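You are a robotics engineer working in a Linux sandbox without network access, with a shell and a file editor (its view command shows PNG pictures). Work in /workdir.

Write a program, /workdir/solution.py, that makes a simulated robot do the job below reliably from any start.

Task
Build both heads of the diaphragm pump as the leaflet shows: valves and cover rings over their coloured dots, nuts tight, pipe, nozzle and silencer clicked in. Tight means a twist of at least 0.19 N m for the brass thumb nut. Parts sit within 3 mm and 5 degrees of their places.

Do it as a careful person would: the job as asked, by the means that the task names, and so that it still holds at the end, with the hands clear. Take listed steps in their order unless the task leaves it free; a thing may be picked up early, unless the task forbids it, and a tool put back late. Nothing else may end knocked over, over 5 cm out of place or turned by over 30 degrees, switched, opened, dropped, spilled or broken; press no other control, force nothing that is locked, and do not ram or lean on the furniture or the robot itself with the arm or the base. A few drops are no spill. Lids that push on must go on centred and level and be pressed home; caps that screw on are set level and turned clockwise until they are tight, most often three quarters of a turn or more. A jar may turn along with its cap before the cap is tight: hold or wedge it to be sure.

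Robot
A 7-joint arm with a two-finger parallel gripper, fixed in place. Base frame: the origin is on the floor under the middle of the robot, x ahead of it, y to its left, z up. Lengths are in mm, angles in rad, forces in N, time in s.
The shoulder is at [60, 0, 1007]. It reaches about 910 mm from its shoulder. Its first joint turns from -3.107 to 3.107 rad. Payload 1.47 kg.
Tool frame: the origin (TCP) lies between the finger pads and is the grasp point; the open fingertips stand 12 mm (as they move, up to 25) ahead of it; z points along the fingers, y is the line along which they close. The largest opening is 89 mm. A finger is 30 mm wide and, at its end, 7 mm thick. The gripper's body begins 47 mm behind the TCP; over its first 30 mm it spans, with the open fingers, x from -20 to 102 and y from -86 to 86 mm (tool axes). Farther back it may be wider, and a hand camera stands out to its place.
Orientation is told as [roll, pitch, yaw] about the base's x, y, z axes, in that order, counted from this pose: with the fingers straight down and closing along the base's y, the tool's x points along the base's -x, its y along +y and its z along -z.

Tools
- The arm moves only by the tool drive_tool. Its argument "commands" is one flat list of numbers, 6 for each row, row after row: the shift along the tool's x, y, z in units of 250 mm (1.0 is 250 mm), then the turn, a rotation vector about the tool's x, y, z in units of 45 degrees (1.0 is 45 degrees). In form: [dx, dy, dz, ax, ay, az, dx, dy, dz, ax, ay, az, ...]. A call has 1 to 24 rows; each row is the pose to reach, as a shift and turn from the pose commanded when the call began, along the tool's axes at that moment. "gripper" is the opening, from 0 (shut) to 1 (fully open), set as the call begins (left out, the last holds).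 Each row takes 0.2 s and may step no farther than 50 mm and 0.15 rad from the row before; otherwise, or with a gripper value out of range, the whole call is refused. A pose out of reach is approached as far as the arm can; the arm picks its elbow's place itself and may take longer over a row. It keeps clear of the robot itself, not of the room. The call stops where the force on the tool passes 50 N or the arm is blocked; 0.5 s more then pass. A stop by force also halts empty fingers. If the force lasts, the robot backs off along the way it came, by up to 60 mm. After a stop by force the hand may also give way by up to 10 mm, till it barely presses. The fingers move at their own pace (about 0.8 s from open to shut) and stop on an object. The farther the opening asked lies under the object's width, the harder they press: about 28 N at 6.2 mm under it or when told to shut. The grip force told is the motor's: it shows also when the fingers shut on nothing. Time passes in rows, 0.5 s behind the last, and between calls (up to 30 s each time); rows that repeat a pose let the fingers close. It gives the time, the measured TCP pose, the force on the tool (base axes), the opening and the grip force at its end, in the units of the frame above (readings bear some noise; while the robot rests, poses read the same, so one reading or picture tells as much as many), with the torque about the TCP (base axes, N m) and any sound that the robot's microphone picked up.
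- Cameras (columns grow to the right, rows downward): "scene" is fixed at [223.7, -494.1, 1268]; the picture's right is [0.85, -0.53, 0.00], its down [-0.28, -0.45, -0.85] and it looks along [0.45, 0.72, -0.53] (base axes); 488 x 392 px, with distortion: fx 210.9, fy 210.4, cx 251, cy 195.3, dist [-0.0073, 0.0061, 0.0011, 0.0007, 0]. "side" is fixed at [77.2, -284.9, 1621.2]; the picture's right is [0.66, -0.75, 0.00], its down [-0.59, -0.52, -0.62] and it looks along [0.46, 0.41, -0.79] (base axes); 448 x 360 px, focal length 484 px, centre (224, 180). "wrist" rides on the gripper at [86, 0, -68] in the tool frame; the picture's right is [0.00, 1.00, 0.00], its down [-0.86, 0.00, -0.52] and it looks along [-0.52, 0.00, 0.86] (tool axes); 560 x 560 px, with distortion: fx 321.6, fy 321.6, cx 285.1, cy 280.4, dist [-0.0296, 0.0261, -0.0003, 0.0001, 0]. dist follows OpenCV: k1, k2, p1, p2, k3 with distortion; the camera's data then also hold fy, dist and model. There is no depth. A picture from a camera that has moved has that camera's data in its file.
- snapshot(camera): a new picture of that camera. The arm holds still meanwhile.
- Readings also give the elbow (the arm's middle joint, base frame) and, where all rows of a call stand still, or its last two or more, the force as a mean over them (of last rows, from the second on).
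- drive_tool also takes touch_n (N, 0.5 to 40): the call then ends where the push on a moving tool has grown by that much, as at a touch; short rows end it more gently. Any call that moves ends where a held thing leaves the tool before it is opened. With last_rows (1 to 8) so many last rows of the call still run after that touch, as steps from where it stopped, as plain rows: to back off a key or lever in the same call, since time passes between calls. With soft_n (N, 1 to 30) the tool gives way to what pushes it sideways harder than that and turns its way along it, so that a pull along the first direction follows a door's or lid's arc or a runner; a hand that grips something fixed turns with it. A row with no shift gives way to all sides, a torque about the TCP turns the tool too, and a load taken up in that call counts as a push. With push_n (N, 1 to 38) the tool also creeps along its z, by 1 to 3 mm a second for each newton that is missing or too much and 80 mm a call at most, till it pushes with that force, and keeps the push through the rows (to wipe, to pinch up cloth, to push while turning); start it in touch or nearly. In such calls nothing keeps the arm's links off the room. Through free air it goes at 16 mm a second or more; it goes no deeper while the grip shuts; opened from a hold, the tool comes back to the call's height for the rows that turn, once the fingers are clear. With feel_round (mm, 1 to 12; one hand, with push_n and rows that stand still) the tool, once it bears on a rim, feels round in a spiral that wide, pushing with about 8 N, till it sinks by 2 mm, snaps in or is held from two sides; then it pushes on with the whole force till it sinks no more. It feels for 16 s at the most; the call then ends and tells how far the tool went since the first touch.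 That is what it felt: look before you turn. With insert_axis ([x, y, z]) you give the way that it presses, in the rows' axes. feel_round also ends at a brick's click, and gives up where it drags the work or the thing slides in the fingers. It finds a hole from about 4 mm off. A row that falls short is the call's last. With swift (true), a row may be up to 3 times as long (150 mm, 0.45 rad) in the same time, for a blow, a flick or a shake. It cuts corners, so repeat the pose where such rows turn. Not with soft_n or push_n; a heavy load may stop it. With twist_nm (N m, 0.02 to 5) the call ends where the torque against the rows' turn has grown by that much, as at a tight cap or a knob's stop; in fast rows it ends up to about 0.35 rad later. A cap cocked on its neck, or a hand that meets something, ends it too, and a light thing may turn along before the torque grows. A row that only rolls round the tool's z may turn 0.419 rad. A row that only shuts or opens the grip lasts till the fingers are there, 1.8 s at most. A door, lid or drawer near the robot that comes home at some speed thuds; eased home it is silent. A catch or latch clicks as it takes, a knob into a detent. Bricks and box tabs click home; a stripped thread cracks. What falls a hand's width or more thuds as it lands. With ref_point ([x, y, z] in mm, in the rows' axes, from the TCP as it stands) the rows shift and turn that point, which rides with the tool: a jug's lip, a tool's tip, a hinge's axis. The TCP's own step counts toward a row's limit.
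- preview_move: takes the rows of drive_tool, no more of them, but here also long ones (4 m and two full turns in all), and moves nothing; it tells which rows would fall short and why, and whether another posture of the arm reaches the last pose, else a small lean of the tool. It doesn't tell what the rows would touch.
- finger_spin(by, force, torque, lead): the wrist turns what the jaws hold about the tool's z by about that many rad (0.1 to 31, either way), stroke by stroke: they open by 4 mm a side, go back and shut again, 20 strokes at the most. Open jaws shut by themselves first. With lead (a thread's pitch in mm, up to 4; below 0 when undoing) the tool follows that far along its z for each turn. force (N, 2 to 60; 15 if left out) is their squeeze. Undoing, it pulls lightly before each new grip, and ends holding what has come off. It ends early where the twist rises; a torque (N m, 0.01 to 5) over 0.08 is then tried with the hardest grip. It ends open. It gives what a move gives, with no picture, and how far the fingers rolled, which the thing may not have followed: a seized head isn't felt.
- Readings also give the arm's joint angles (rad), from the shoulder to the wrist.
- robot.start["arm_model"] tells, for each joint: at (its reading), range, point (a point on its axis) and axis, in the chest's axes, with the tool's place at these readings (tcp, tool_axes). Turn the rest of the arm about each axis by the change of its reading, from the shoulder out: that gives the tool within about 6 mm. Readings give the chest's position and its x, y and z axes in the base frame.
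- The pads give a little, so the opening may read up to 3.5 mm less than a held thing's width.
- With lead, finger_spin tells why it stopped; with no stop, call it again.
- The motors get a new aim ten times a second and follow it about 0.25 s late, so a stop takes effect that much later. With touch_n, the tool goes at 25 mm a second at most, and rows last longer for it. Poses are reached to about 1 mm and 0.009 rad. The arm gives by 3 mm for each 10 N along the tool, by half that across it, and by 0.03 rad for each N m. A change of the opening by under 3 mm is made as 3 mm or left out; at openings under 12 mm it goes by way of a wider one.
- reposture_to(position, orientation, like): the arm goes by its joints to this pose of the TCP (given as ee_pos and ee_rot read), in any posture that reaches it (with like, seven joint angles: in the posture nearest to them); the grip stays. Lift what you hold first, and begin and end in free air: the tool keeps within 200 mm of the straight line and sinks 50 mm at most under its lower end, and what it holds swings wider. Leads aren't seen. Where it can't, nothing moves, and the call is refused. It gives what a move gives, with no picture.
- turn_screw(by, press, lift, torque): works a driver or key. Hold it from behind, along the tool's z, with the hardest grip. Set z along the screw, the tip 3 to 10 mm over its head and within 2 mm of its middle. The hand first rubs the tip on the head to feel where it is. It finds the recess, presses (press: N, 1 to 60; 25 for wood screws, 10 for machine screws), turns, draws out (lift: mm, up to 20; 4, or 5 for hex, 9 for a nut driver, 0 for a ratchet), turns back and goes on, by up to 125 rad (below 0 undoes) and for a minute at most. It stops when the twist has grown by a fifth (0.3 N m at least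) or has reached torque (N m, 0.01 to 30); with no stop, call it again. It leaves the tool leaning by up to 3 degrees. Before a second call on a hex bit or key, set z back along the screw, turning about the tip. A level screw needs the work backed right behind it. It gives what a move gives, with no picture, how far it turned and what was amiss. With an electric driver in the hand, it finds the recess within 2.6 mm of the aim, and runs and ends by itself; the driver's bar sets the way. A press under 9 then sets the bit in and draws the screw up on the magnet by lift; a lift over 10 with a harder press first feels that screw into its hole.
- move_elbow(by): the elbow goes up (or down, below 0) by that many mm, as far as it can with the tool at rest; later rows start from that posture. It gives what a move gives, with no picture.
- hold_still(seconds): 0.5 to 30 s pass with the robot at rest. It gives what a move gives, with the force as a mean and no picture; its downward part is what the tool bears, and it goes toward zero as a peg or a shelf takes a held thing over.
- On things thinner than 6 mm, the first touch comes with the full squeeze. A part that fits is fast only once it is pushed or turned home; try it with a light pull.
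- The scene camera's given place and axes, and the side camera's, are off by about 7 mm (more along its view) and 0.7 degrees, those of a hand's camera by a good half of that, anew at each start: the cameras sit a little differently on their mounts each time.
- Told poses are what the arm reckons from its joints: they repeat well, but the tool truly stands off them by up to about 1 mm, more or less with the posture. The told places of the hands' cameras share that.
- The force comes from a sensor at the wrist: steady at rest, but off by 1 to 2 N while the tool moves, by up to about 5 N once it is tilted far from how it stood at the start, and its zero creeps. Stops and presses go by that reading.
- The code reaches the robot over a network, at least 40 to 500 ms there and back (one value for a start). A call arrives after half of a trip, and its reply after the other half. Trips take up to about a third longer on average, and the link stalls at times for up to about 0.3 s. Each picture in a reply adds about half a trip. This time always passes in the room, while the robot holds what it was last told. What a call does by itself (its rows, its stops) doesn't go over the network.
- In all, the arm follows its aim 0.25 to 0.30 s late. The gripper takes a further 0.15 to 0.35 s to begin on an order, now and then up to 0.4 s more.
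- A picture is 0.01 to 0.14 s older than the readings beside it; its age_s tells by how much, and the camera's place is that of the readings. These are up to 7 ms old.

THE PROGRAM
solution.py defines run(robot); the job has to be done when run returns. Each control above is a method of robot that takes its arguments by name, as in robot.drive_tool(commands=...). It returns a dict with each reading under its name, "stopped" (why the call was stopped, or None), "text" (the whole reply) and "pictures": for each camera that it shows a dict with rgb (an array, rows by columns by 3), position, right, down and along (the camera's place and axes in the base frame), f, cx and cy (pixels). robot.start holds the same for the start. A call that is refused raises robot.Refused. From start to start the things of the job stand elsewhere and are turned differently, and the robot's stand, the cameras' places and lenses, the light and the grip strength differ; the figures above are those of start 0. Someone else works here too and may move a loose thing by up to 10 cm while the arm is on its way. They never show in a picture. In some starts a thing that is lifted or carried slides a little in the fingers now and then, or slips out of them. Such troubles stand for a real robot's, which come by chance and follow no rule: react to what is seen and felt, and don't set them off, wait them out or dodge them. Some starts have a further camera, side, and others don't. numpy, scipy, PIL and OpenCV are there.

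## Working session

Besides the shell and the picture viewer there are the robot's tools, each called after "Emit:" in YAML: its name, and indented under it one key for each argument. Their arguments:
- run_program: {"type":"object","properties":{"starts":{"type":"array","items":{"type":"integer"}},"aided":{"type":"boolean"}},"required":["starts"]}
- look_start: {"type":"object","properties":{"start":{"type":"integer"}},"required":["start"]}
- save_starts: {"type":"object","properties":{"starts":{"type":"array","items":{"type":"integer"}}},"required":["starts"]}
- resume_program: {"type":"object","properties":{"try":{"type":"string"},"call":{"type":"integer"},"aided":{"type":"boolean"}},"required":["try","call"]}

Start 0 reads:
clock: 0.0
ee_pos: [150.4, 399.5, 998.2]
ee_rot: [0.002, 0.0, 0.002]
contact_force: [0.0, 0.0, 0.0]
ft_torque: [0.0, 0.0, 0.0]
finger_gap: 89.0
grasp_force: 0.1
joint angles: [1.332, -0.222, 0.016, 2.185, 0.003, 1.176, -1.798]
elbow: [56.2, -12.0, 1303.9]
chest position: [-0.0, -0.1, 1007.1]
chest axes: [[1.0, 0.0004, 0.0], [-0.0004, 1.0, 0.0], [0.0, 0.0, 1.0]]
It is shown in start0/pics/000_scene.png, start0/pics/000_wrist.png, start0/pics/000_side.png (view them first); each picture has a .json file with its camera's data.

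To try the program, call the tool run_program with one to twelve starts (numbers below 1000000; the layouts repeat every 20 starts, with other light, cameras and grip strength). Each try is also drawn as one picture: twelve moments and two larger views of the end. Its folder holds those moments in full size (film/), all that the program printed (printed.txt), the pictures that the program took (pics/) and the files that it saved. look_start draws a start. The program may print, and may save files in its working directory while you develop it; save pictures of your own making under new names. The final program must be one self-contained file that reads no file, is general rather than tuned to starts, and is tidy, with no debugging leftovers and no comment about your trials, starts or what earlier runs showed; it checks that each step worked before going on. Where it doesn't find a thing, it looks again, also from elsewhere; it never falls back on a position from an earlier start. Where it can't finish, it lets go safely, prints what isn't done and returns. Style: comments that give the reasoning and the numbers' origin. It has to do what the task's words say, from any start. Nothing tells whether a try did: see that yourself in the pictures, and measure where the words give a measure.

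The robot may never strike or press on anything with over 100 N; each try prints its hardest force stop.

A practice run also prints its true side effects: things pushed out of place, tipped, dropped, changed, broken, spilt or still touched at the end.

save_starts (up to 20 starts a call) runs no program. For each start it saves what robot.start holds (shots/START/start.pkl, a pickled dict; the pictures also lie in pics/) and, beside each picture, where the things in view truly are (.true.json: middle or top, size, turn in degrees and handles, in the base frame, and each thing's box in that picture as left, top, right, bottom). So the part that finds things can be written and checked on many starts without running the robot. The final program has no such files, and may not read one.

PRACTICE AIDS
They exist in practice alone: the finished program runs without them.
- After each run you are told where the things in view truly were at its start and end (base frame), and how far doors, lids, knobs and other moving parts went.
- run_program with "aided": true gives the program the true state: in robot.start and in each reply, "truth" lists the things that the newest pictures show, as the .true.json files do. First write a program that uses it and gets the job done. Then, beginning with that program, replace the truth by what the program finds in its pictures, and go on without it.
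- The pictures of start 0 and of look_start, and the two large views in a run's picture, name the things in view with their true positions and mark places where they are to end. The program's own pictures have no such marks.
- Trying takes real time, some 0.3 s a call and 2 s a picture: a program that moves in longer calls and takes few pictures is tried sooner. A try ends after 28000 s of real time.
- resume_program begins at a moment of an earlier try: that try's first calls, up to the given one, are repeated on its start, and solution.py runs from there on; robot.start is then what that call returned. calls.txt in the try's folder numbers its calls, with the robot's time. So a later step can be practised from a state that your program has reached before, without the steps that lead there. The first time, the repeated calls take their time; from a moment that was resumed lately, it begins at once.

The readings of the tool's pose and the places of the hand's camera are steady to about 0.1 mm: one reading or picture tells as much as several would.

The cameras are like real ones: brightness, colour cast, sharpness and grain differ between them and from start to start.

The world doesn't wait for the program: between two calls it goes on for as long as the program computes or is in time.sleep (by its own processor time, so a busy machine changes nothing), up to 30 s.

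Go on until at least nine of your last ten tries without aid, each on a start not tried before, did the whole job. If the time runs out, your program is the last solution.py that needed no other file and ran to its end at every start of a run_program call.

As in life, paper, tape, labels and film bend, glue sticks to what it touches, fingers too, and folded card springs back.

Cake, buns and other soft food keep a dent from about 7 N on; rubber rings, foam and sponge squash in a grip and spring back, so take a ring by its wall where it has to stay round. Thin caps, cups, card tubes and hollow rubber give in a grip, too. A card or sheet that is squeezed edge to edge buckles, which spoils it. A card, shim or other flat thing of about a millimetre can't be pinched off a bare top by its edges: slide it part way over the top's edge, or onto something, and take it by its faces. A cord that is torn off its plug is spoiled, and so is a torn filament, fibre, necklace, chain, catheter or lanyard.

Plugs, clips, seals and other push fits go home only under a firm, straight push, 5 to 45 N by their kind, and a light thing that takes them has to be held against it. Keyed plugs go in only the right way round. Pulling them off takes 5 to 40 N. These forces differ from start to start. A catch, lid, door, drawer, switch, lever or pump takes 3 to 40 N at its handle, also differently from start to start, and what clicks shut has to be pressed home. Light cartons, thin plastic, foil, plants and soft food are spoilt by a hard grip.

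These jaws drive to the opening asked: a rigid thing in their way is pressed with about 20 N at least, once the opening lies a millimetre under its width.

```bash
cd /workdir; ls -laR . | head -50; cat start0/pics/*.json; nproc; free -g; python3 -c "import sys,numpy,scipy,cv2,PIL;print(sys.version,numpy.__version__,scipy.__version__,cv2.__version__,PIL.__version__)"
```

```text
.:
total 16
drwxr-xr-x  4 agent agent 4096 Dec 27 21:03 .
drwxr-xr-x 22 root  root  4096 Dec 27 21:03 ..
drwxr-xr-x  2 agent agent 4096 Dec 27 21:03 pics
drwxr-xr-x  3 agent agent 4096 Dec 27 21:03 start0

./pics:
total 8
drwxr-xr-x 2 agent agent 4096 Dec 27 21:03 .
drwxr-xr-x 4 agent agent 4096 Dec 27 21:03 ..

./start0:
total 12
drwxr-xr-x 3 agent agent 4096 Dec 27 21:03 .
drwxr-xr-x 4 agent agent 4096 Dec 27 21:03 ..
drwxr-xr-x 2 agent agent 4096 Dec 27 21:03 pics

./start0/pics:
total 1020
drwxr-xr-x 2 agent agent   4096 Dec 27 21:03 .
drwxr-xr-x 3 agent agent   4096 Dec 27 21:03 ..
-rw-r--r-- 1 agent agent    274 Jan  1  1970 000_scene.json
-rw-r--r-- 1 agent agent 260434 Jan  1  1970 000_scene.png
-rw-r--r-- 1 agent agent    195 Jan  1  1970 000_side.json
-rw-r--r-- 1 agent agent 298773 Jan  1  1970 000_side.png
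-rw-r--r-- 1 agent agent    269 Jan  1  1970 000_wrist.json
-rw-r--r-- 1 agent agent 462013 Jan  1  1970 000_wrist.png
{"position": [223.7, -494.1, 1268.0], "right": [0.847, -0.5316, 0.0], "down": [-0.2794, -0.4451, -0.8508], "along": [0.4523, 0.7206, -0.5256], "f": 210.9, "cx": 251.0, "cy": 195.3, "fy": 210.4, "dist": [-0.0073, 0.0061, 0.0011, 0.0007, 0], "model": "radial", "age_s": 0.035}{"position": [77.2, -284.9, 1621.2], "right": [0.6597, -0.7515, 0.0], "down": [-0.5906, -0.5184, -0.6185], "along": [0.4648, 0.408, -0.7858], "f": 484.5, "cx": 224.0, "cy": 180.0, "age_s": 0.027}{"position": [64.9, 399.3, 1066.7], "right": [-0.002, 1.0, 0.0011], "down": [0.8555, 0.0011, 0.5178], "along": [0.5178, 0.002, -0.8555], "f": 321.6, "cx": 285.1, "cy": 280.4, "fy": 321.6, "dist": [-0.0296, 0.0261, -0.0003, 0.0001, 0], "model": "radial", "age_s": 0.049}2
               total        used        free      shared  buff/cache   available
Mem:               3           0           3           0           0           3
Swap:              0           0           0
3.13.15 (main, Aug  5 2026, 12:25:43) [GCC 15.3.0] 2.3.5 1.16.1 4.12.0 12.3.0
```

View /workdir/start0/pics/000_scene.png

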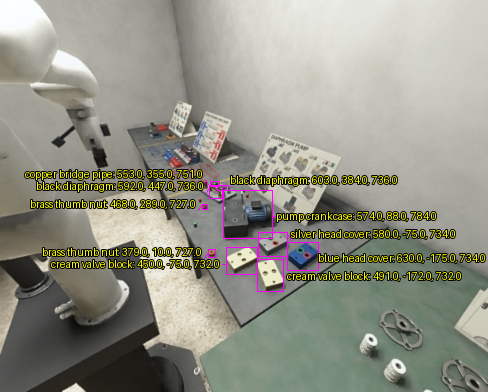

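View /workdir/start0/pics/000_wrist.png

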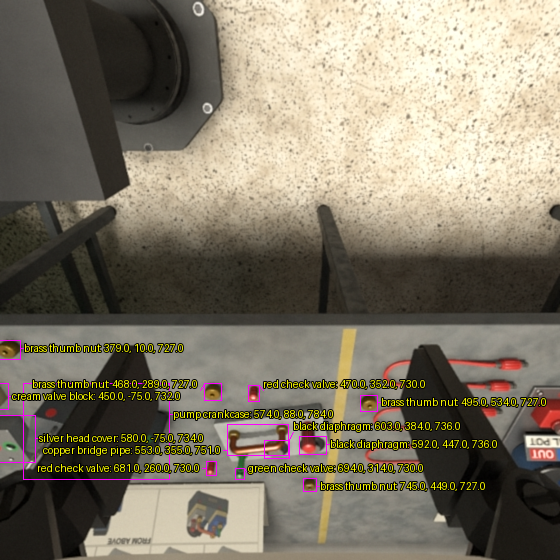

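View /workdir/start0/pics/000_side.png

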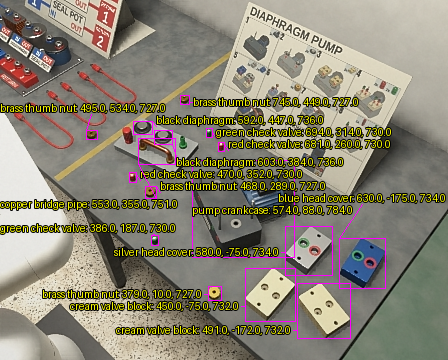

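Emit:
save_starts:
  starts: [0,1,2,3,4,5,6,7,8,9,10,11,12,13,14,15,16,17,18,19]

```text
shots/0: start.pkl, pics/000_scene.true.json, pics/000_wrist.true.json, pics/000_side.true.json
shots/1: start.pkl, pics/000_scene.true.json, pics/000_wrist.true.json, pics/000_side.true.json
shots/2: start.pkl, pics/000_scene.true.json, pics/000_wrist.true.json, pics/000_side.true.json
shots/3: start.pkl, pics/000_scene.true.json, pics/000_wrist.true.json, pics/000_side.true.json
shots/4: start.pkl, pics/000_scene.true.json, pics/000_wrist.true.json, pics/000_side.true.json
shots/5: start.pkl, pics/000_scene.true.json, pics/000_wrist.true.json, pics/000_side.true.json
shots/6: start.pkl, pics/000_scene.true.json, pics/000_wrist.true.json, pics/000_side.true.json
shots/7: start.pkl, pics/000_scene.true.json, pics/000_wrist.true.json, pics/000_side.true.json
shots/8: start.pkl, pics/000_scene.true.json, pics/000_wrist.true.json, pics/000_side.true.json
shots/9: start.pkl, pics/000_scene.true.json, pics/000_wrist.true.json, pics/000_side.true.json
shots/10: start.pkl, pics/000_scene.true.json, pics/000_wrist.true.json, pics/000_side.true.json
shots/11: start.pkl, pics/000_scene.true.json, pics/000_wrist.true.json, pics/000_side.true.json
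shots/12: start.pkl, pics/000_scene.true.json, pics/000_wrist.true.json, pics/000_side.true.json
shots/13: start.pkl, pics/000_scene.true.json, pics/000_wrist.true.json, pics/000_side.true.json
shots/14: start.pkl, pics/000_scene.true.json, pics/000_wrist.true.json, pics/000_side.true.json
shots/15: start.pkl, pics/000_scene.true.json, pics/000_wrist.true.json, pics/000_side.true.json
shots/16: start.pkl, pics/000_scene.true.json, pics/000_wrist.true.json, pics/000_side.true.json
shots/17: start.pkl, pics/000_scene.true.json, pics/000_wrist.true.json, pics/000_side.true.json
shots/18: start.pkl, pics/000_scene.true.json, pics/000_wrist.true.json, pics/000_side.true.json
shots/19: start.pkl, pics/000_scene.true.json, pics/000_wrist.true.json, pics/000_side.true.json
```

```bash
cd /workdir; ls shots/0 shots/0/pics; python3 -c "
import json
d=json.load(open('shots/0/pics/000_side.true.json'))
print(type(d))
for t in (d if isinstance(d,list) else d.items()): print(t)
"; python3 -c "
import pickle
d=pickle.load(open('shots/0/start.pkl','rb'))
for k,v in d.items():
    if k=='pictures':
        for c,p in v.items(): print(c,{a:(b if a!='rgb' else b.shape) for a,b in p.items()})
    else: print(k,v)
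"
```

```text
shots/0:
pics
start.pkl

shots/0/pics:
000_scene.json
000_scene.png
000_scene.true.json
000_side.json
000_side.png
000_side.true.json
000_wrist.json
000_wrist.png
000_wrist.true.json
<class 'dict'>
('time_s', 0.0)
('things', [{'name': 'pump crankcase', 'centre': [574.0, 88.0, 784.0], 'size': [176.0, 192.0, 128.0], 'yaw': -117.0, 'tilt': 0, 'foot_top_z': [720.0, 848.0], 'box': [192, 160, 294, 257]}, {'name': 'black diaphragm', 'centre': [592.0, 447.0, 736.0], 'size': [46.0, 46.0, 23.0], 'yaw': -79.0, 'tilt': 0, 'foot_top_z': [725.0, 748.0], 'box': [133, 121, 152, 134]}, {'name': 'cream valve block', 'centre': [450.0, -75.0, 732.0], 'size': [56.0, 88.0, 24.0], 'yaw': -90.0, 'tilt': 0, 'foot_top_z': [720.0, 744.0], 'box': [245, 268, 295, 321]}, {'name': 'green check valve', 'centre': [694.0, 314.0, 730.0], 'size': [14.0, 14.0, 20.0], 'yaw': -173.0, 'tilt': 0, 'foot_top_z': [720.0, 740.0], 'box': [206, 128, 212, 137]}, {'name': 'red check valve', 'centre': [681.0, 260.0, 730.0], 'size': [14.0, 14.0, 20.0], 'yaw': 150.0, 'tilt': 0, 'foot_top_z': [720.0, 740.0], 'box': [218, 142, 224, 151]}, {'name': 'blue head cover', 'centre': [630.0, -175.0, 734.0], 'size': [56.0, 88.0, 28.0], 'yaw': -85.0, 'tilt': 0, 'foot_top_z': [720.0, 748.0], 'box': [339, 238, 385, 288]}, {'name': 'black diaphragm', 'centre': [603.0, 384.0, 736.0], 'size': [46.0, 46.0, 23.0], 'yaw': -79.0, 'tilt': 0, 'foot_top_z': [725.0, 748.0], 'box': [154, 130, 172, 144]}, {'name': 'cream valve block', 'centre': [491.0, -172.0, 732.0], 'size': [56.0, 88.0, 24.0], 'yaw': -17.0, 'tilt': 0, 'foot_top_z': [720.0, 744.0], 'box': [297, 283, 350, 338]}, {'name': 'green check valve', 'centre': [386.0, 187.0, 730.0], 'size': [14.0, 14.0, 20.0], 'yaw': 161.0, 'tilt': 0, 'foot_top_z': [720.0, 740.0], 'box': [151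, 235, 158, 245]}, {'name': 'red check valve', 'centre': [470.0, 352.0, 730.0], 'size': [14.0, 14.0, 20.0], 'yaw': 2.0, 'tilt': 0, 'foot_top_z': [720.0, 740.0], 'box': [129, 172, 136, 182]}, {'name': 'silver head cover', 'centre': [580.0, -75.0, 734.0], 'size': [56.0, 88.0, 28.0], 'yaw': -90.0, 'tilt': 0, 'foot_top_z': [720.0, 748.0], 'box': [285, 226, 332, 275]}, {'name': 'brass thumb nut', 'centre': [379.0, 10.0, 727.0], 'size': [25.0, 25.0, 15.0], 'yaw': -87.0, 'tilt': 0, 'foot_top_z': [720.0, 735.0], 'box': [208, 286, 221, 300]}, {'name': 'brass thumb nut', 'centre': [495.0, 534.0, 727.0], 'size': [25.0, 25.0, 15.0], 'yaw': 54.0, 'tilt': 0, 'foot_top_z': [720.0, 735.0], 'box': [86, 130, 97, 139]}, {'name': 'brass thumb nut', 'centre': [468.0, 289.0, 727.0], 'size': [25.0, 25.0, 15.0], 'yaw': 30.0, 'tilt': 0, 'foot_top_z': [720.0, 735.0], 'box': [145, 186, 156, 198]}, {'name': 'brass thumb nut', 'centre': [745.0, 449.0, 727.0], 'size': [25.0, 25.0, 15.0], 'yaw': 21.0, 'tilt': 0, 'foot_top_z': [720.0, 735.0], 'box': [180, 95, 189, 104]}, {'name': 'copper bridge pipe', 'centre': [553.0, 355.0, 751.0], 'size': [102.0, 20.0, 53.0], 'yaw': -79.0, 'tilt': 0, 'foot_top_z': [724.0, 777.0], 'box': [138, 138, 175, 164]}])
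stopped None
text clock: 0.0
ee_pos: [150.4, 399.5, 998.2]
ee_rot: [0.002, 0.0, 0.002]
contact_force: [0.0, 0.0, 0.0]
ft_torque: [0.0, 0.0, 0.0]
finger_gap: 89.0
grasp_force: 0.1
joint angles: [1.332, -0.222, 0.016, 2.185, 0.003, 1.176, -1.798]
elbow: [56.2, -12.0, 1303.9]
chest position: [-0.0, -0.1, 1007.1]
chest axes: [[1.0, 0.0004, 0.0], [-0.0004, 1.0, 0.0], [0.0, 0.0, 1.0]]
clock 0.0
ee_pos [150.4, 399.5, 998.2]
ee_rot [0.002, 0.0, 0.002]
contact_force [0.0, 0.0, 0.0]
ft_torque [0.0, 0.0, 0.0]
finger_gap 89.0
grasp_force 0.1
joint angles [1.332, -0.222, 0.016, 2.185, 0.003, 1.176, -1.798]
elbow [56.2, -12.0, 1303.9]
chest position [-0.0, -0.1, 1007.1]
chest axes [[1.0, 0.0004, 0.0], [-0.0004, 1.0, 0.0], [0.0, 0.0, 1.0]]
scene {'position': array([ 223.7, -494.1, 1268. ]), 'right': array([ 0.847 , -0.5316,  0.    ]), 'down': array([-0.2794, -0.4451, -0.8508]), 'along': array([ 0.4523,  0.7206, -0.5256]), 'f': 210.9, 'cx': 251.0, 'cy': 195.3, 'fy': 210.4, 'dist': array([-0.0073,  0.0061,  0.0011,  0.0007,  0.    ]), 'model': 'radial', 'age_s': 0.035, 'rgb': (392, 488, 3)}
wrist {'position': array([  64.9,  399.3, 1066.7]), 'right': array([-0.002 ,  1.    ,  0.0011]), 'down': array([0.8555, 0.0011, 0.5178]), 'along': array([ 0.5178,  0.002 , -0.8555]), 'f': 321.6, 'cx': 285.1, 'cy': 280.4, 'fy': 321.6, 'dist': array([-0.0296,  0.0261, -0.0003,  0.0001,  0.    ]), 'model': 'radial', 'age_s': 0.049, 'rgb': (560, 560, 3)}
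side {'position': array([  77.2, -284.9, 1621.2]), 'right': array([ 0.6597, -0.7515,  0.    ]), 'down': array([-0.5906, -0.5184, -0.6185]), 'along': array([ 0.4648,  0.408 , -0.7858]), 'f': 484.5, 'cx': 224.0, 'cy': 180.0, 'age_s': 0.027, 'rgb': (360, 448, 3)}
arm_model {'at': [1.33116, -0.22113, 0.01553, 2.18445, 0.00367, 1.17653, -1.79839], 'range': [[-3.05433, 3.05433], [-2.02458, 2.05949], [-3.05433, 3.05433], [-0.05236, 3.15905], [-3.05433, 3.05433], [-1.65806, 3.10669], [-3.05433, 3.05433]], 'point': [[60.0, 0.0, 0.0], [60.0, 0.0, 0.0], [44.8, -62.4, 285.9], [56.1, -12.5, 297.4], [133.4, 324.9, 238.0], [133.4, 324.9, 238.0], [150.4, 399.1, 141.1]], 'axis': [[0.0, 0.0, 1.0], [-0.9714, 0.2373, 0.0], [-0.052, -0.213, 0.9757], [-0.9749, 0.2226, -0.0034], [0.207, 0.9004, -0.3826], [-0.9746, 0.224, -0.0001], [0.0004, 0.0016, -1.0]], 'slides': [False, False, False, False, False, False, False], 'tcp': [150.5, 399.4, -8.7], 'tool_axes': [[-1.0, -0.0016, -0.0004], [-0.0016, 1.0, 0.0016], [0.0004, 0.0016, -1.0]]}
```

```bash
cd /workdir; python3 -c "
import json,glob,pickle
for s in range(20):
    th={}
    for f in glob.glob(f'shots/{s}/pics/*.true.json'):
        d=json.load(open(f))
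        for t in d['things']:
            th[(t['name'],tuple(t['centre']))]=t
    st=pickle.load(open(f'shots/{s}/start.pkl','rb'))
    print('---',s,st['ee_pos'],st['ee_rot'],st['chest position'],{c:(p['rgb'].shape,p['f']) for c,p in st['pictures'].items()})
    for k in sorted(th):
        t=th[k]; print('  ',t['name'],t['centre'],t['size'],t['yaw'],t['tilt'],t['foot_top_z'],{a:b for a,b in t.items() if a not in('name','centre','size','yaw','tilt','foot_top_z','box')} or '')
" | head -230
```

```text
--- 0 [150.4, 399.5, 998.2] [0.002, 0.0, 0.002] [-0.0, -0.1, 1007.1] {'scene': ((392, 488, 3), 210.9), 'wrist': ((560, 560, 3), 321.6), 'side': ((360, 448, 3), 484.5)}
   black diaphragm [592.0, 447.0, 736.0] [46.0, 46.0, 23.0] -79.0 0 [725.0, 748.0] 
   black diaphragm [603.0, 384.0, 736.0] [46.0, 46.0, 23.0] -79.0 0 [725.0, 748.0] 
   blue head cover [630.0, -175.0, 734.0] [56.0, 88.0, 28.0] -85.0 0 [720.0, 748.0] 
   brass thumb nut [379.0, 10.0, 727.0] [25.0, 25.0, 15.0] -87.0 0 [720.0, 735.0] 
   brass thumb nut [468.0, 289.0, 727.0] [25.0, 25.0, 15.0] 30.0 0 [720.0, 735.0] 
   brass thumb nut [495.0, 534.0, 727.0] [25.0, 25.0, 15.0] 54.0 0 [720.0, 735.0] 
   brass thumb nut [745.0, 449.0, 727.0] [25.0, 25.0, 15.0] 21.0 0 [720.0, 735.0] 
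   copper bridge pipe [553.0, 355.0, 751.0] [102.0, 20.0, 53.0] -79.0 0 [724.0, 777.0] 
   cream valve block [450.0, -75.0, 732.0] [56.0, 88.0, 24.0] -90.0 0 [720.0, 744.0] 
   cream valve block [491.0, -172.0, 732.0] [56.0, 88.0, 24.0] -17.0 0 [720.0, 744.0] 
   green check valve [386.0, 187.0, 730.0] [14.0, 14.0, 20.0] 161.0 0 [720.0, 740.0] 
   green check valve [694.0, 314.0, 730.0] [14.0, 14.0, 20.0] -173.0 0 [720.0, 740.0] 
   pump crankcase [574.0, 88.0, 784.0] [176.0, 192.0, 128.0] -117.0 0 [720.0, 848.0] 
   red check valve [470.0, 352.0, 730.0] [14.0, 14.0, 20.0] 2.0 0 [720.0, 740.0] 
   red check valve [681.0, 260.0, 730.0] [14.0, 14.0, 20.0] 150.0 0 [720.0, 740.0] 
   silver head cover [580.0, -75.0, 734.0] [56.0, 88.0, 28.0] -90.0 0 [720.0, 748.0] 
--- 1 [457.0, 4.1, 1040.0] [0.0, -0.002, 0.0] [0.2, -0.2, 1007.1] {'scene': ((392, 488, 3), 239.3), 'wrist': ((560, 560, 3), 321.6), 'side': ((360, 448, 3), 433.3)}
   black diaphragm [528.0, 193.0, 736.0] [46.0, 46.0, 23.0] -90.0 0 [725.0, 748.0] 
   black diaphragm [528.0, 257.0, 736.0] [46.0, 46.0, 23.0] -90.0 0 [725.0, 748.0] 
   blue head cover [492.0, -326.0, 734.0] [56.0, 88.0, 28.0] -111.0 0 [720.0, 748.0] 
   brass thumb nut [297.0, 168.0, 727.0] [25.0, 25.0, 15.0] -117.0 0 [720.0, 735.0] 
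   brass thumb nut [401.0, 251.0, 727.0] [25.0, 25.0, 15.0] -159.0 0 [720.0, 735.0] 
   brass thumb nut [608.0, 150.0, 727.0] [25.0, 25.0, 15.0] -106.0 0 [720.0, 735.0] 
   brass thumb nut [654.0, 244.0, 727.0] [25.0, 25.0, 15.0] 161.0 0 [720.0, 735.0] 
   copper bridge pipe [473.0, 174.0, 751.0] [102.0, 20.0, 53.0] -90.0 0 [724.0, 777.0] 
   cream valve block [304.0, -88.0, 732.0] [56.0, 88.0, 24.0] 178.0 0 [720.0, 744.0] 
   cream valve block [323.0, -260.0, 732.0] [56.0, 88.0, 24.0] 5.0 0 [720.0, 744.0] 
   green check valve [337.0, 188.0, 730.0] [14.0, 14.0, 20.0] 90.0 0 [720.0, 740.0] 
   green check valve [405.0, 187.0, 730.0] [14.0, 14.0, 20.0] -120.0 0 [720.0, 740.0] 
   pump crankcase [461.0, -58.0, 784.0] [176.0, 192.0, 128.0] 10.0 0 [720.0, 848.0] 
   red check valve [287.0, -8.0, 730.0] [14.0, 14.0, 20.0] -11.0 0 [720.0, 740.0] 
   red check valve [351.0, 87.0, 730.0] [14.0, 14.0, 20.0] -10.0 0 [720.0, 740.0] 
   silver head cover [477.0, -224.0, 734.0] [56.0, 88.0, 28.0] -97.0 0 [720.0, 748.0] 
--- 2 [446.8, 112.9, 1002.4] [-0.002, 0.002, 0.0] [-0.1, -0.0, 1006.9] {'scene': ((392, 488, 3), 227.4), 'wrist': ((560, 560, 3), 321.6), 'side': ((360, 448, 3), 442.1)}
   black diaphragm [585.0, 286.0, 736.0] [46.0, 46.0, 23.0] -89.0 0 [725.0, 748.0] 
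   black diaphragm [586.0, 222.0, 736.0] [46.0, 46.0, 23.0] -89.0 0 [725.0, 748.0] 
   blue head cover [584.0, -328.0, 734.0] [56.0, 88.0, 28.0] -119.0 0 [720.0, 748.0] 
   brass thumb nut [358.0, 137.0, 727.0] [25.0, 25.0, 15.0] 26.0 0 [720.0, 735.0] 
   brass thumb nut [368.0, -47.0, 727.0] [25.0, 25.0, 15.0] 170.0 0 [720.0, 735.0] 
   brass thumb nut [373.0, 262.0, 727.0] [25.0, 25.0, 15.0] -121.0 0 [720.0, 735.0] 
   brass thumb nut [411.0, -111.0, 727.0] [25.0, 25.0, 15.0] -18.0 0 [720.0, 735.0] 
   copper bridge pipe [532.0, 202.0, 751.0] [102.0, 20.0, 53.0] -89.0 0 [724.0, 777.0] 
   cream valve block [379.0, -194.0, 732.0] [56.0, 88.0, 24.0] -83.0 0 [720.0, 744.0] 
   cream valve block [406.0, -287.0, 732.0] [56.0, 88.0, 24.0] 78.0 0 [720.0, 744.0] 
   green check valve [314.0, -22.0, 730.0] [14.0, 14.0, 20.0] 5.0 0 [720.0, 740.0] 
   green check valve [333.0, 65.0, 730.0] [14.0, 14.0, 20.0] 31.0 0 [720.0, 740.0] 
   pump crankcase [539.0, -12.0, 784.0] [176.0, 192.0, 128.0] -91.0 0 [720.0, 848.0] 
   red check valve [372.0, 219.0, 730.0] [14.0, 14.0, 20.0] -4.0 0 [720.0, 740.0] 
   red check valve [388.0, 71.0, 730.0] [14.0, 14.0, 20.0] -48.0 0 [720.0, 740.0] 
   silver head cover [524.0, -218.0, 734.0] [56.0, 88.0, 28.0] -75.0 0 [720.0, 748.0] 
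--- 3 [454.1, 281.0, 990.3] [0.0, 0.0, 0.0] [-0.0, 0.1, 1006.9] {'scene': ((392, 488, 3), 192.9), 'wrist': ((560, 560, 3), 321.6), 'side': ((360, 448, 3), 494.5)}
   black diaphragm [560.0, 301.0, 736.0] [46.0, 46.0, 23.0] -90.0 0 [725.0, 748.0] 
   black diaphragm [561.0, 365.0, 736.0] [46.0, 46.0, 23.0] -90.0 0 [725.0, 748.0] 
   blue head cover [470.0, -244.0, 734.0] [56.0, 88.0, 28.0] -95.0 0 [720.0, 748.0] 
   brass thumb nut [339.0, 388.0, 727.0] [25.0, 25.0, 15.0] -139.0 0 [720.0, 735.0] 
   brass thumb nut [453.0, 158.0, 727.0] [25.0, 25.0, 15.0] -122.0 0 [720.0, 735.0] 
   brass thumb nut [541.0, 166.0, 727.0] [25.0, 25.0, 15.0] -80.0 0 [720.0, 735.0] 
   brass thumb nut [541.0, 442.0, 727.0] [25.0, 25.0, 15.0] 24.0 0 [720.0, 735.0] 
   copper bridge pipe [505.0, 282.0, 751.0] [102.0, 20.0, 53.0] -90.0 0 [724.0, 777.0] 
   cream valve block [394.0, 68.0, 732.0] [56.0, 88.0, 24.0] 152.0 0 [720.0, 744.0] 
   cream valve block [418.0, -133.0, 732.0] [56.0, 88.0, 24.0] -72.0 0 [720.0, 744.0] 
   green check valve [391.0, 228.0, 730.0] [14.0, 14.0, 20.0] -106.0 0 [720.0, 740.0] 
   green check valve [640.0, 206.0, 730.0] [14.0, 14.0, 20.0] -163.0 0 [720.0, 740.0] 
   pump crankcase [560.0, 13.0, 784.0] [176.0, 192.0, 128.0] -90.0 0 [720.0, 848.0] 
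   red check valve [433.0, 249.0, 730.0] [14.0, 14.0, 20.0] -25.0 0 [720.0, 740.0] 
   red check valve [745.0, 346.0, 730.0] [14.0, 14.0, 20.0] 86.0 0 [720.0, 740.0] 
   silver head cover [549.0, -149.0, 734.0] [56.0, 88.0, 28.0] -78.0 0 [720.0, 748.0] 
--- 4 [520.7, -10.3, 1009.0] [0.002, 0.0, 0.0] [-0.1, 0.1, 1006.8] {'scene': ((392, 488, 3), 248.7), 'wrist': ((560, 560, 3), 321.6), 'side': ((360, 448, 3), 480.3)}
   black diaphragm [492.0, 369.0, 736.0] [46.0, 46.0, 23.0] -83.0 0 [725.0, 748.0] 
   black diaphragm [499.0, 305.0, 736.0] [46.0, 46.0, 23.0] -83.0 0 [725.0, 748.0] 
   blue head cover [508.0, -207.0, 734.0] [56.0, 88.0, 28.0] -97.0 0 [720.0, 748.0] 
   brass thumb nut [281.0, 85.0, 727.0] [25.0, 25.0, 15.0] 88.0 0 [720.0, 735.0] 
   brass thumb nut [366.0, 261.0, 727.0] [25.0, 25.0, 15.0] -28.0 0 [720.0, 735.0] 
   brass thumb nut [420.0, 171.0, 727.0] [25.0, 25.0, 15.0] -144.0 0 [720.0, 735.0] 
   brass thumb nut [467.0, 473.0, 727.0] [25.0, 25.0, 15.0] -56.0 0 [720.0, 735.0] 
   copper bridge pipe [447.0, 280.0, 751.0] [102.0, 20.0, 53.0] -83.0 0 [724.0, 777.0] 
   cream valve block [328.0, -31.0, 732.0] [56.0, 88.0, 24.0] -116.0 0 [720.0, 744.0] 
   cream valve block [358.0, -210.0, 732.0] [56.0, 88.0, 24.0] 112.0 0 [720.0, 744.0] 
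   green check valve [289.0, 355.0, 730.0] [14.0, 14.0, 20.0] -134.0 0 [720.0, 740.0] 
   green check valve [299.0, 191.0, 730.0] [14.0, 14.0, 20.0] 104.0 0 [720.0, 740.0] 
   pump crankcase [500.0, 50.0, 784.0] [176.0, 192.0, 128.0] -90.0 0 [720.0, 848.0] 
   red check valve [293.0, 235.0, 730.0] [14.0, 14.0, 20.0] -2.0 0 [720.0, 740.0] 
   red check valve [654.0, 417.0, 730.0] [14.0, 14.0, 20.0] 38.0 0 [720.0, 740.0] 
   silver head cover [475.0, -107.0, 734.0] [56.0, 88.0, 28.0] -103.0 0 [720.0, 748.0] 
--- 5 [374.6, 113.1, 1068.0] [0.002, 0.0, 0.002] [-0.2, -0.2, 1006.9] {'scene': ((392, 488, 3), 241.3), 'wrist': ((560, 560, 3), 321.6), 'side': ((360, 448, 3), 442.0)}
   black diaphragm [649.0, 317.0, 736.0] [46.0, 46.0, 23.0] -92.0 0 [725.0, 748.0] 
   black diaphragm [651.0, 381.0, 736.0] [46.0, 46.0, 23.0] -92.0 0 [725.0, 748.0] 
   blue head cover [601.0, -221.0, 734.0] [56.0, 88.0, 28.0] -115.0 0 [720.0, 748.0] 
   brass thumb nut [404.0, 331.0, 727.0] [25.0, 25.0, 15.0] 127.0 0 [720.0, 735.0] 
   brass thumb nut [486.0, 432.0, 727.0] [25.0, 25.0, 15.0] 151.0 0 [720.0, 735.0] 
   brass thumb nut [525.0, 193.0, 727.0] [25.0, 25.0, 15.0] 147.0 0 [720.0, 735.0] 
   brass thumb nut [632.0, 464.0, 727.0] [25.0, 25.0, 15.0] 151.0 0 [720.0, 735.0] 
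   copper bridge pipe [594.0, 300.0, 751.0] [102.0, 20.0, 53.0] -92.0 0 [724.0, 777.0] 
   cream valve block [424.0, -47.0, 732.0] [56.0, 88.0, 24.0] 142.0 0 [720.0, 744.0] 
   cream valve block [450.0, -169.0, 732.0] [56.0, 88.0, 24.0] -61.0 0 [720.0, 744.0] 
   green check valve [451.0, 337.0, 730.0] [14.0, 14.0, 20.0] 27.0 0 [720.0, 740.0] 
   green check valve [502.0, 244.0, 730.0] [14.0, 14.0, 20.0] -130.0 0 [720.0, 740.0] 
   pump crankcase [600.0, 65.0, 784.0] [176.0, 192.0, 128.0] -90.0 0 [720.0, 848.0] 
   red check valve [432.0, 104.0, 730.0] [14.0, 14.0, 20.0] 113.0 0 [720.0, 740.0] 
   red check valve [460.0, 51.0, 730.0] [14.0, 14.0, 20.0] -105.0 0 [720.0, 740.0] 
   silver head cover [608.0, -114.0, 734.0] [56.0, 88.0, 28.0] -107.0 0 [720.0, 748.0] 
--- 6 [456.4, -78.2, 1042.5] [0.0, 0.0, 0.002] [0.0, 0.2, 1007.0] {'scene': ((392, 488, 3), 260.6), 'wrist': ((560, 560, 3), 321.6), 'side': ((360, 448, 3), 443.9)}
   black diaphragm [633.0, 202.0, 736.0] [46.0, 46.0, 23.0] -96.0 0 [725.0, 748.0] 
   black diaphragm [640.0, 266.0, 736.0] [46.0, 46.0, 23.0] -96.0 0 [725.0, 748.0] 
   blue head cover [621.0, -314.0, 734.0] [56.0, 88.0, 28.0] -98.0 0 [720.0, 748.0] 
   brass thumb nut [408.0, 102.0, 727.0] [25.0, 25.0, 15.0] -119.0 0 [720.0, 735.0] 
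   brass thumb nut [435.0, -106.0, 727.0] [25.0, 25.0, 15.0] -175.0 0 [720.0, 735.0] 
   brass thumb nut [473.0, 35.0, 727.0] [25.0, 25.0, 15.0] 125.0 0 [720.0, 735.0] 
   brass thumb nut [538.0, -239.0, 727.0] [25.0, 25.0, 15.0] -81.0 0 [720.0, 735.0] 
   copper bridge pipe [576.0, 189.0, 751.0] [102.0, 20.0, 53.0] -96.0 0 [724.0, 777.0] 
   cream valve block [444.0, -331.0, 732.0] [56.0, 88.0, 24.0] 147.0 0 [720.0, 744.0] 
   cream valve block [449.0, -204.0, 732.0] [56.0, 88.0, 24.0] -82.0 0 [720.0, 744.0] 
   green check valve [408.0, -41.0, 730.0] [14.0, 14.0, 20.0] 148.0 0 [720.0, 740.0] 
   green check valve [482.0, 88.0, 730.0] [14.0, 14.0, 20.0] -125.0 0 [720.0, 740.0] 
   pump crankcase [602.0, -78.0, 784.0] [176.0, 192.0, 128.0] -1.0 0 [720.0, 848.0] 
   red check valve [479.0, -61.0, 730.0] [14.0, 14.0, 20.0] -149.0 0 [720.0, 740.0] 
   red check valve [552.0, 333.0, 730.0] [14.0, 14.0, 20.0] -22.0 0 [720.0, 740.0] 
   silver head cover [620.0, -233.0, 734.0] [56.0, 88.0, 28.0] -85.0 0 [720.0, 748.0] 
--- 7 [417.3, 332.8, 1042.9] [0.0, 0.002, 0.001] [-0.0, -0.1, 1007.0] {'scene': ((392, 488, 3), 246.9), 'wrist': ((560, 560, 3), 321.6), 'side': ((360, 448, 3), 398.1)}
   black diaphragm [626.0, 376.0, 736.0] [46.0, 46.0, 23.0] -94.0 0 [725.0, 748.0] 
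   black diaphragm [631.0, 440.0, 736.0] [46.0, 46.0, 23.0] -94.0 0 [725.0, 748.0] 
   blue head cover [551.0, -152.0, 734.0] [56.0, 88.0, 28.0] -82.0 0 [720.0, 748.0] 
   brass thumb nut [425.0, -9.0, 727.0] [25.0, 25.0, 15.0] 40.0 0 [720.0, 735.0] 
   brass thumb nut [428.0, 123.0, 727.0] [25.0, 25.0, 15.0] 58.0 0 [720.0, 735.0] 
   brass thumb nut [469.0, 331.0, 727.0] [25.0, 25.0, 15.0] 127.0 0 [720.0, 735.0] 
   brass thumb nut [580.0, 223.0, 727.0] [25.0, 25.0, 15.0] 143.0 0 [720.0, 735.0] 
   copper bridge pipe [570.0, 361.0, 751.0] [102.0, 20.0, 53.0] -94.0 0 [724.0, 777.0] 
   cream valve block [435.0, -176.0, 732.0] [56.0, 88.0, 24.0] 59.0 0 [720.0, 744.0] 
   cream valve block [443.0, -77.0, 732.0] [56.0, 88.0, 24.0] -91.0 0 [720.0, 744.0] 
   green check valve [376.0, 97.0, 730.0] [14.0, 14.0, 20.0] -81.0 0 [720.0, 740.0] 
   green check valve [511.0, 430.0, 730.0] [14.0, 14.0, 20.0] 93.0 0 [720.0, 740.0] 
   pump crankcase [595.0, 77.0, 784.0] [176.0, 192.0, 128.0] -101.0 0 [720.0, 848.0] 
   red check valve [431.0, 35.0, 730.0] [14.0, 14.0, 20.0] -106.0 0 [720.0, 740.0] 
   red check valve [620.0, 519.0, 730.0] [14.0, 14.0, 20.0] 35.0 0 [720.0, 740.0] 
   silver head cover [580.0, -75.0, 734.0] [56.0, 88.0, 28.0] -90.0 0 [720.0, 748.0] 
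--- 8 [477.3, -145.1, 1035.2] [-0.002, 0.0, 0.002] [0.1, 0.1, 1007.1] {'scene': ((392, 488, 3), 187.7), 'wrist': ((560, 560, 3), 321.6), 'side': ((360, 448, 3), 440.3)}
   black diaphragm [501.0, 397.0, 736.0] [46.0, 46.0, 23.0] -87.0 0 [725.0, 748.0] 
   black diaphragm [505.0, 333.0, 736.0] [46.0, 46.0, 23.0] -87.0 0 [725.0, 748.0] 
   blue head cover [638.0, -221.0, 734.0] [56.0, 88.0, 28.0] -80.0 0 [720.0, 748.0] 
   brass thumb nut [350.0, 237.0, 727.0] [25.0, 25.0, 15.0] 118.0 0 [720.0, 735.0] 
   brass thumb nut [366.0, 393.0, 727.0] [25.0, 25.0, 15.0] -28.0 0 [720.0, 735.0] 
   brass thumb nut [378.0, 334.0, 727.0] [25.0, 25.0, 15.0] 61.0 0 [720.0, 735.0] 
   brass thumb nut [514.0, 200.0, 727.0] [25.0, 25.0, 15.0] -58.0 0 [720.0, 735.0] 
   copper bridge pipe [451.0, 311.0, 751.0] [102.0, 20.0, 53.0] -87.0 0 [724.0, 777.0] 
   cream valve block [355.0, -92.0, 732.0] [56.0, 88.0, 24.0] 89.0 0 [720.0, 744.0] 
   cream valve block [401.0, -221.0, 732.0] [56.0, 88.0, 24.0] -5.0 0 [720.0, 744.0] 
   green check valve [334.0, 195.0, 730.0] [14.0, 14.0, 20.0] -33.0 0 [720.0, 740.0] 
   green check valve [596.0, 209.0, 730.0] [14.0, 14.0, 20.0] -122.0 0 [720.0, 740.0] 
   pump crankcase [436.0, 60.0, 784.0] [176.0, 192.0, 128.0] -4.0 0 [720.0, 848.0] 
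   red check valve [379.0, 277.0, 730.0] [14.0, 14.0, 20.0] 180.0 0 [720.0, 740.0] 
   red check valve [629.0, 109.0, 730.0] [14.0, 14.0, 20.0] -170.0 0 [720.0, 740.0] 
   silver head cover [493.0, -104.0, 734.0] [56.0, 88.0, 28.0] -117.0 0 [720.0, 748.0] 
--- 9 [212.9, 463.4, 1038.2] [0.001, 0.0, 0.0] [0.0, 0.1, 1006.7] {'scene': ((392, 488, 3), 243.8), 'wrist': ((560, 560, 3), 321.6), 'side': ((360, 448, 3), 439.1)}
   black diaphragm [458.0, 385.0, 736.0] [46.0, 46.0, 23.0] -87.0 0 [725.0, 748.0] 
   black diaphragm [462.0, 321.0, 736.0] [46.0, 46.0, 23.0] -87.0 0 [725.0, 748.0] 
   blue head cover [542.0, -174.0, 734.0] [56.0, 88.0, 28.0] -97.0 0 [720.0, 748.0] 
   brass thumb nut [222.0, 296.0, 727.0] [25.0, 25.0, 15.0] -154.0 0 [720.0, 735.0] 
   brass thumb nut [243.0, 511.0, 727.0] [25.0, 25.0, 15.0] -167.0 0 [720.0, 735.0] 
   brass thumb nut [282.0, 368.0, 727.0] [25.0, 25.0, 15.0] 124.0 0 [720.0, 735.0] 
   brass thumb nut [533.0, 418.0, 727.0] [25.0, 25.0, 15.0] -87.0 0 [720.0, 735.0] 
   copper bridge pipe [408.0, 299.0, 751.0] [102.0, 20.0, 53.0] -87.0 0 [724.0, 777.0] 
   cream valve block [243.0, 110.0, 732.0] [56.0, 88.0, 24.0] 6.0 0 [720.0, 744.0] 
   cream valve block [283.0, -10.0, 732.0] [56.0, 88.0, 24.0] 53.0 0 [720.0, 744.0] 
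   green check valve [286.0, 191.0, 730.0] [14.0, 14.0, 20.0] 18.0 0 [720.0, 740.0] 
   green check valve [325.0, 343.0, 730.0] [14.0, 14.0, 20.0] -146.0 0 [720.0, 740.0] 
   pump crankcase [450.0, 65.0, 784.0] [176.0, 192.0, 128.0] 89.0 0 [720.0, 848.0] 
   red check valve [445.0, 180.0, 730.0] [14.0, 14.0, 20.0] 170.0 0 [720.0, 740.0] 
   red check valve [511.0, 200.0, 730.0] [14.0, 14.0, 20.0] -144.0 0 [720.0, 740.0] 
   silver head cover [392.0, -111.0, 734.0] [56.0, 88.0, 28.0] -88.0 0 [720.0, 748.0] 
--- 10 [458.8, -60.3, 1038.9] [-0.002, 0.002, 0.002] [-0.1, -0.0, 1007.0] {'scene': ((392, 488, 3), 228.6), 'wrist': ((560, 560, 3), 321.6), 'side': ((360, 448, 3), 463.7)}
   black diaphragm [507.0, 315.0, 736.0] [46.0, 46.0, 23.0] -74.0 0 [725.0, 748.0] 
   black diaphragm [524.0, 254.0, 736.0] [46.0, 46.0, 23.0] -74.0 0 [725.0, 748.0] 
   blue head cover [640.0, -274.0, 734.0] [56.0, 88.0, 28.0] -65.0 0 [720.0, 748.0] 
   brass thumb nut [351.0, 205.0, 727.0] [25.0, 25.0, 15.0] 32.0 0 [720.0, 735.0] 
   brass thumb nut [417.0, 106.0, 727.0] [25.0, 25.0, 15.0] 137.0 0 [720.0, 735.0] 
   brass thumb nut [523.0, 403.0, 727.0] [25.0, 25.0, 15.0] 140.0 0 [720.0, 735.0] 
   brass thumb nut [640.0, 179.0, 727.0] [25.0, 25.0, 15.0] 137.0 0 [720.0, 735.0] 
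   copper bridge pipe [476.0, 221.0, 751.0] [102.0, 20.0, 53.0] -74.0 0 [724.0, 777.0] 
   cream valve block [389.0, -54.0, 732.0] [56.0, 88.0, 24.0] 8.0 0 [720.0, 744.0] 
   cream valve block [496.0, -284.0, 732.0] [56.0, 88.0, 24.0] 63.0 0 [720.0, 744.0] 
   green check valve [353.0, 63.0, 730.0] [14.0, 14.0, 20.0] 147.0 0 [720.0, 740.0] 
   green check valve [391.0, 271.0, 730.0] [14.0, 14.0, 20.0] 146.0 0 [720.0, 740.0] 
   pump crankcase [554.0, -16.0, 784.0] [176.0, 192.0, 128.0] -88.0 0 [720.0, 848.0] 
   red check valve [462.0, 376.0, 730.0] [14.0, 14.0, 20.0] 67.0 0 [720.0, 740.0] 
   red check valve [640.0, 133.0, 730.0] [14.0, 14.0, 20.0] -71.0 0 [720.0, 740.0] 
   silver head cover [466.0, -178.0, 734.0] [56.0, 88.0, 28.0] -106.0 0 [720.0, 748.0] 
--- 11 [296.6, 300.2, 1025.6] [0.0, 0.0, 0.0] [0.0, 0.0, 1007.0] {'scene': ((392, 488, 3), 208.4), 'wrist': ((560, 560, 3), 321.6), 'side': ((360, 448, 3), 421.5)}
   black diaphragm [650.0, 187.0, 736.0] [46.0, 46.0, 23.0] -90.0 0 [725.0, 748.0] 
   black diaphragm [650.0, 251.0, 736.0] [46.0, 46.0, 23.0] -90.0 0 [725.0, 748.0] 
   blue head cover [581.0, -311.0, 734.0] [56.0, 88.0, 28.0] -108.0 0 [720.0, 748.0] 
   brass thumb nut [477.0, -112.0, 727.0] [25.0, 25.0, 15.0] 34.0 0 [720.0, 735.0] 
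   brass thumb nut [505.0, 160.0, 727.0] [25.0, 25.0, 15.0] -160.0 0 [720.0, 735.0] 
   brass thumb nut [528.0, 237.0, 727.0] [25.0, 25.0, 15.0] 23.0 0 [720.0, 735.0] 
   brass thumb nut [631.0, 344.0, 727.0] [25.0, 25.0, 15.0] -78.0 0 [720.0, 735.0] 
   copper bridge pipe [595.0, 168.0, 751.0] [102.0, 20.0, 53.0] -90.0 0 [724.0, 777.0] 
   cream valve block [460.0, -269.0, 732.0] [56.0, 88.0, 24.0] -162.0 0 [720.0, 744.0] 
   cream valve block [482.0, -21.0, 732.0] [56.0, 88.0, 24.0] 27.0 0 [720.0, 744.0] 
   green check valve [452.0, 87.0, 730.0] [14.0, 14.0, 20.0] -102.0 0 [720.0, 740.0] 
   green check valve [532.0, 307.0, 730.0] [14.0, 14.0, 20.0] -126.0 0 [720.0, 740.0] 
   pump crankcase [654.0, -40.0, 784.0] [176.0, 192.0, 128.0] -6.0 0 [720.0, 848.0] 
   red check valve [442.0, 205.0, 730.0] [14.0, 14.0, 20.0] 133.0 0 [720.0, 740.0] 
   red check valve [746.0, 126.0, 730.0] [14.0, 14.0, 20.0] 102.0 0 [720.0, 740.0] 
   silver head cover [572.0, -195.0, 734.0] [56.0, 88.0, 28.0] -87.0 0 [720.0, 748.0] 
--- 12 [451.3, 101.9, 1008.8] [0.0, 0.0, 0.002] [-0.1, 0.1, 1007.0] {'scene': ((392, 488, 3), 198.6), 'wrist': ((560, 560, 3), 321.6), 'side': ((360, 448, 3), 379.4)}
   black diaphragm [641.0, 257.0, 736.0] [46.0, 46.0, 23.0] -108.0 0 [725.0, 748.0] 
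   black diaphragm [661.0, 318.0, 736.0] [46.0, 46.0, 23.0] -108.0 0 [725.0, 748.0] 
   blue head cover [623.0, -213.0, 734.0] [56.0, 88.0, 28.0] -102.0 0 [720.0, 748.0] 
   brass thumb nut [398.0, 306.0, 727.0] [25.0, 25.0, 15.0] -163.0 0 [720.0, 735.0] 
   brass thumb nut [450.0, 214.0, 727.0] [25.0, 25.0, 15.0] 109.0 0 [720.0, 735.0] 
   brass thumb nut [496.0, 429.0, 727.0] [25.0, 25.0, 15.0] 86.0 0 [720.0, 735.0] 
   brass thumb nut [802.0, 308.0, 727.0] [25.0, 25.0, 15.0] -3.0 0 [720.0, 735.0] 
   copper bridge pipe [583.0, 255.0, 751.0] [102.0, 20.0, 53.0] -108.0 0 [724.0, 777.0] 
   cream valve block [401.0, -135.0, 732.0] [56.0, 88.0, 24.0] 129.0 0 [720.0, 744.0] 
   cream valve block [446.0, -241.0, 732.0] [56.0, 88.0, 24.0] -69.0 0 [720.0, 744.0] 
   green check valve [540.0, 430.0, 730.0] [14.0, 14.0, 20.0] 128.0 0 [720.0, 740.0] 
   green check valve [704.0, 411.0, 730.0] [14.0, 14.0, 20.0] -156.0 0 [720.0, 740.0] 
   pump crankcase [580.0, 37.0, 784.0] [176.0, 192.0, 128.0] 78.0 0 [720.0, 848.0] 
   red check valve [414.0, 256.0, 730.0] [14.0, 14.0, 20.0] -170.0 0 [720.0, 740.0] 
   red check valve [497.0, 231.0, 730.0] [14.0, 14.0, 20.0] -128.0 0 [720.0, 740.0] 
   silver head cover [545.0, -129.0, 734.0] [56.0, 88.0, 28.0] -90.0 0 [720.0, 748.0] 
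--- 13 [391.4, -17.8, 1080.2] [0.0, 0.0, -0.002] [-0.0, 0.1, 1006.9] {'scene': ((392, 488, 3), 187.7), 'wrist': ((560, 560, 3), 321.6), 'side': ((360, 448, 3), 436.1)}
   black diaphragm [599.0, 234.0, 736.0] [46.0, 46.0, 23.0] -84.0 0 [725.0, 748.0] 
   black diaphragm [606.0, 171.0, 736.0] [46.0, 46.0, 23.0] -84.0 0 [725.0, 748.0] 
   blue head cover [557.0, -363.0, 734.0] [56.0, 88.0, 28.0] -74.0 0 [720.0, 748.0] 
   brass thumb nut [396.0, 29.0, 727.0] [25.0, 25.0, 15.0] -8.0 0 [720.0, 735.0] 
   brass thumb nut [406.0, 130.0, 727.0] [25.0, 25.0, 15.0] 104.0 0 [720.0, 735.0] 
   brass thumb nut [431.0, 208.0, 727.0] [25.0, 25.0, 15.0] -1.0 0 [720.0, 735.0] 
   brass thumb nut [483.0, 199.0, 727.0] [25.0, 25.0, 15.0] 1.0 0 [720.0, 735.0] 
   copper bridge pipe [553.0, 146.0, 751.0] [102.0, 20.0, 53.0] -84.0 0 [724.0, 777.0] Exception ignored on flushing sys.stdout:
BrokenPipeError: [Errno 32] Broken pipe
```

Emit:
look_start:
  start: 1

```text
clock: 0.0
ee_pos: [457.0, 4.1, 1040.0]
ee_rot: [0.0, -0.002, 0.0]
contact_force: [0.0, 0.0, 0.0]
ft_torque: [0.0, 0.0, 0.0]
finger_gap: 88.8
grasp_force: 0.1
joint angles: [1.428, -0.757, -1.033, 2.073, -0.634, 1.529, -2.567]
elbow: [79.0, -186.0, 1238.0]
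chest position: [0.2, -0.2, 1007.1]
chest axes: [[1.0, 0.0004, 0.0], [-0.0004, 1.0, 0.0], [0.0, 0.0, 1.0]]
pictures: runs/002_start1/pics/000_scene.png, runs/002_start1/pics/000_wrist.png, runs/002_start1/pics/000_side.png
```

View /workdir/runs/002_start1/pics/000_wrist.png

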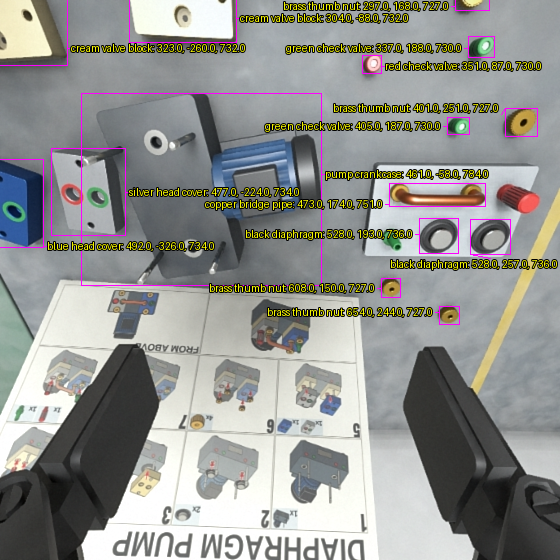

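View /workdir/runs/002_start1/pics/000_side.png

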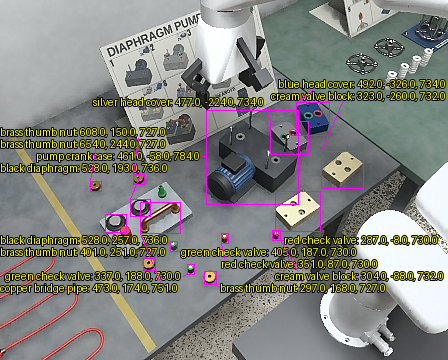

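```bash
cd /workdir; mkdir -p tmp; python3 -c "
import cv2,numpy as np
ims=[cv2.imread(f'shots/{s}/pics/000_side.png') for s in range(20)]
for k in range(2):
    rows=[np.hstack(ims[k*12+r*4:k*12+r*4+4]) for r in range(3) if k*12+r*4<20]
    cv2.imwrite(f'tmp/side{k}.png',np.vstack(rows))
im=cv2.imread('shots/0/pics/000_side.png')
cv2.imwrite('tmp/a.png',cv2.resize(im,None,fx=3,fy=3,interpolation=cv2.INTER_CUBIC))
"
```

```text
(no output)
```

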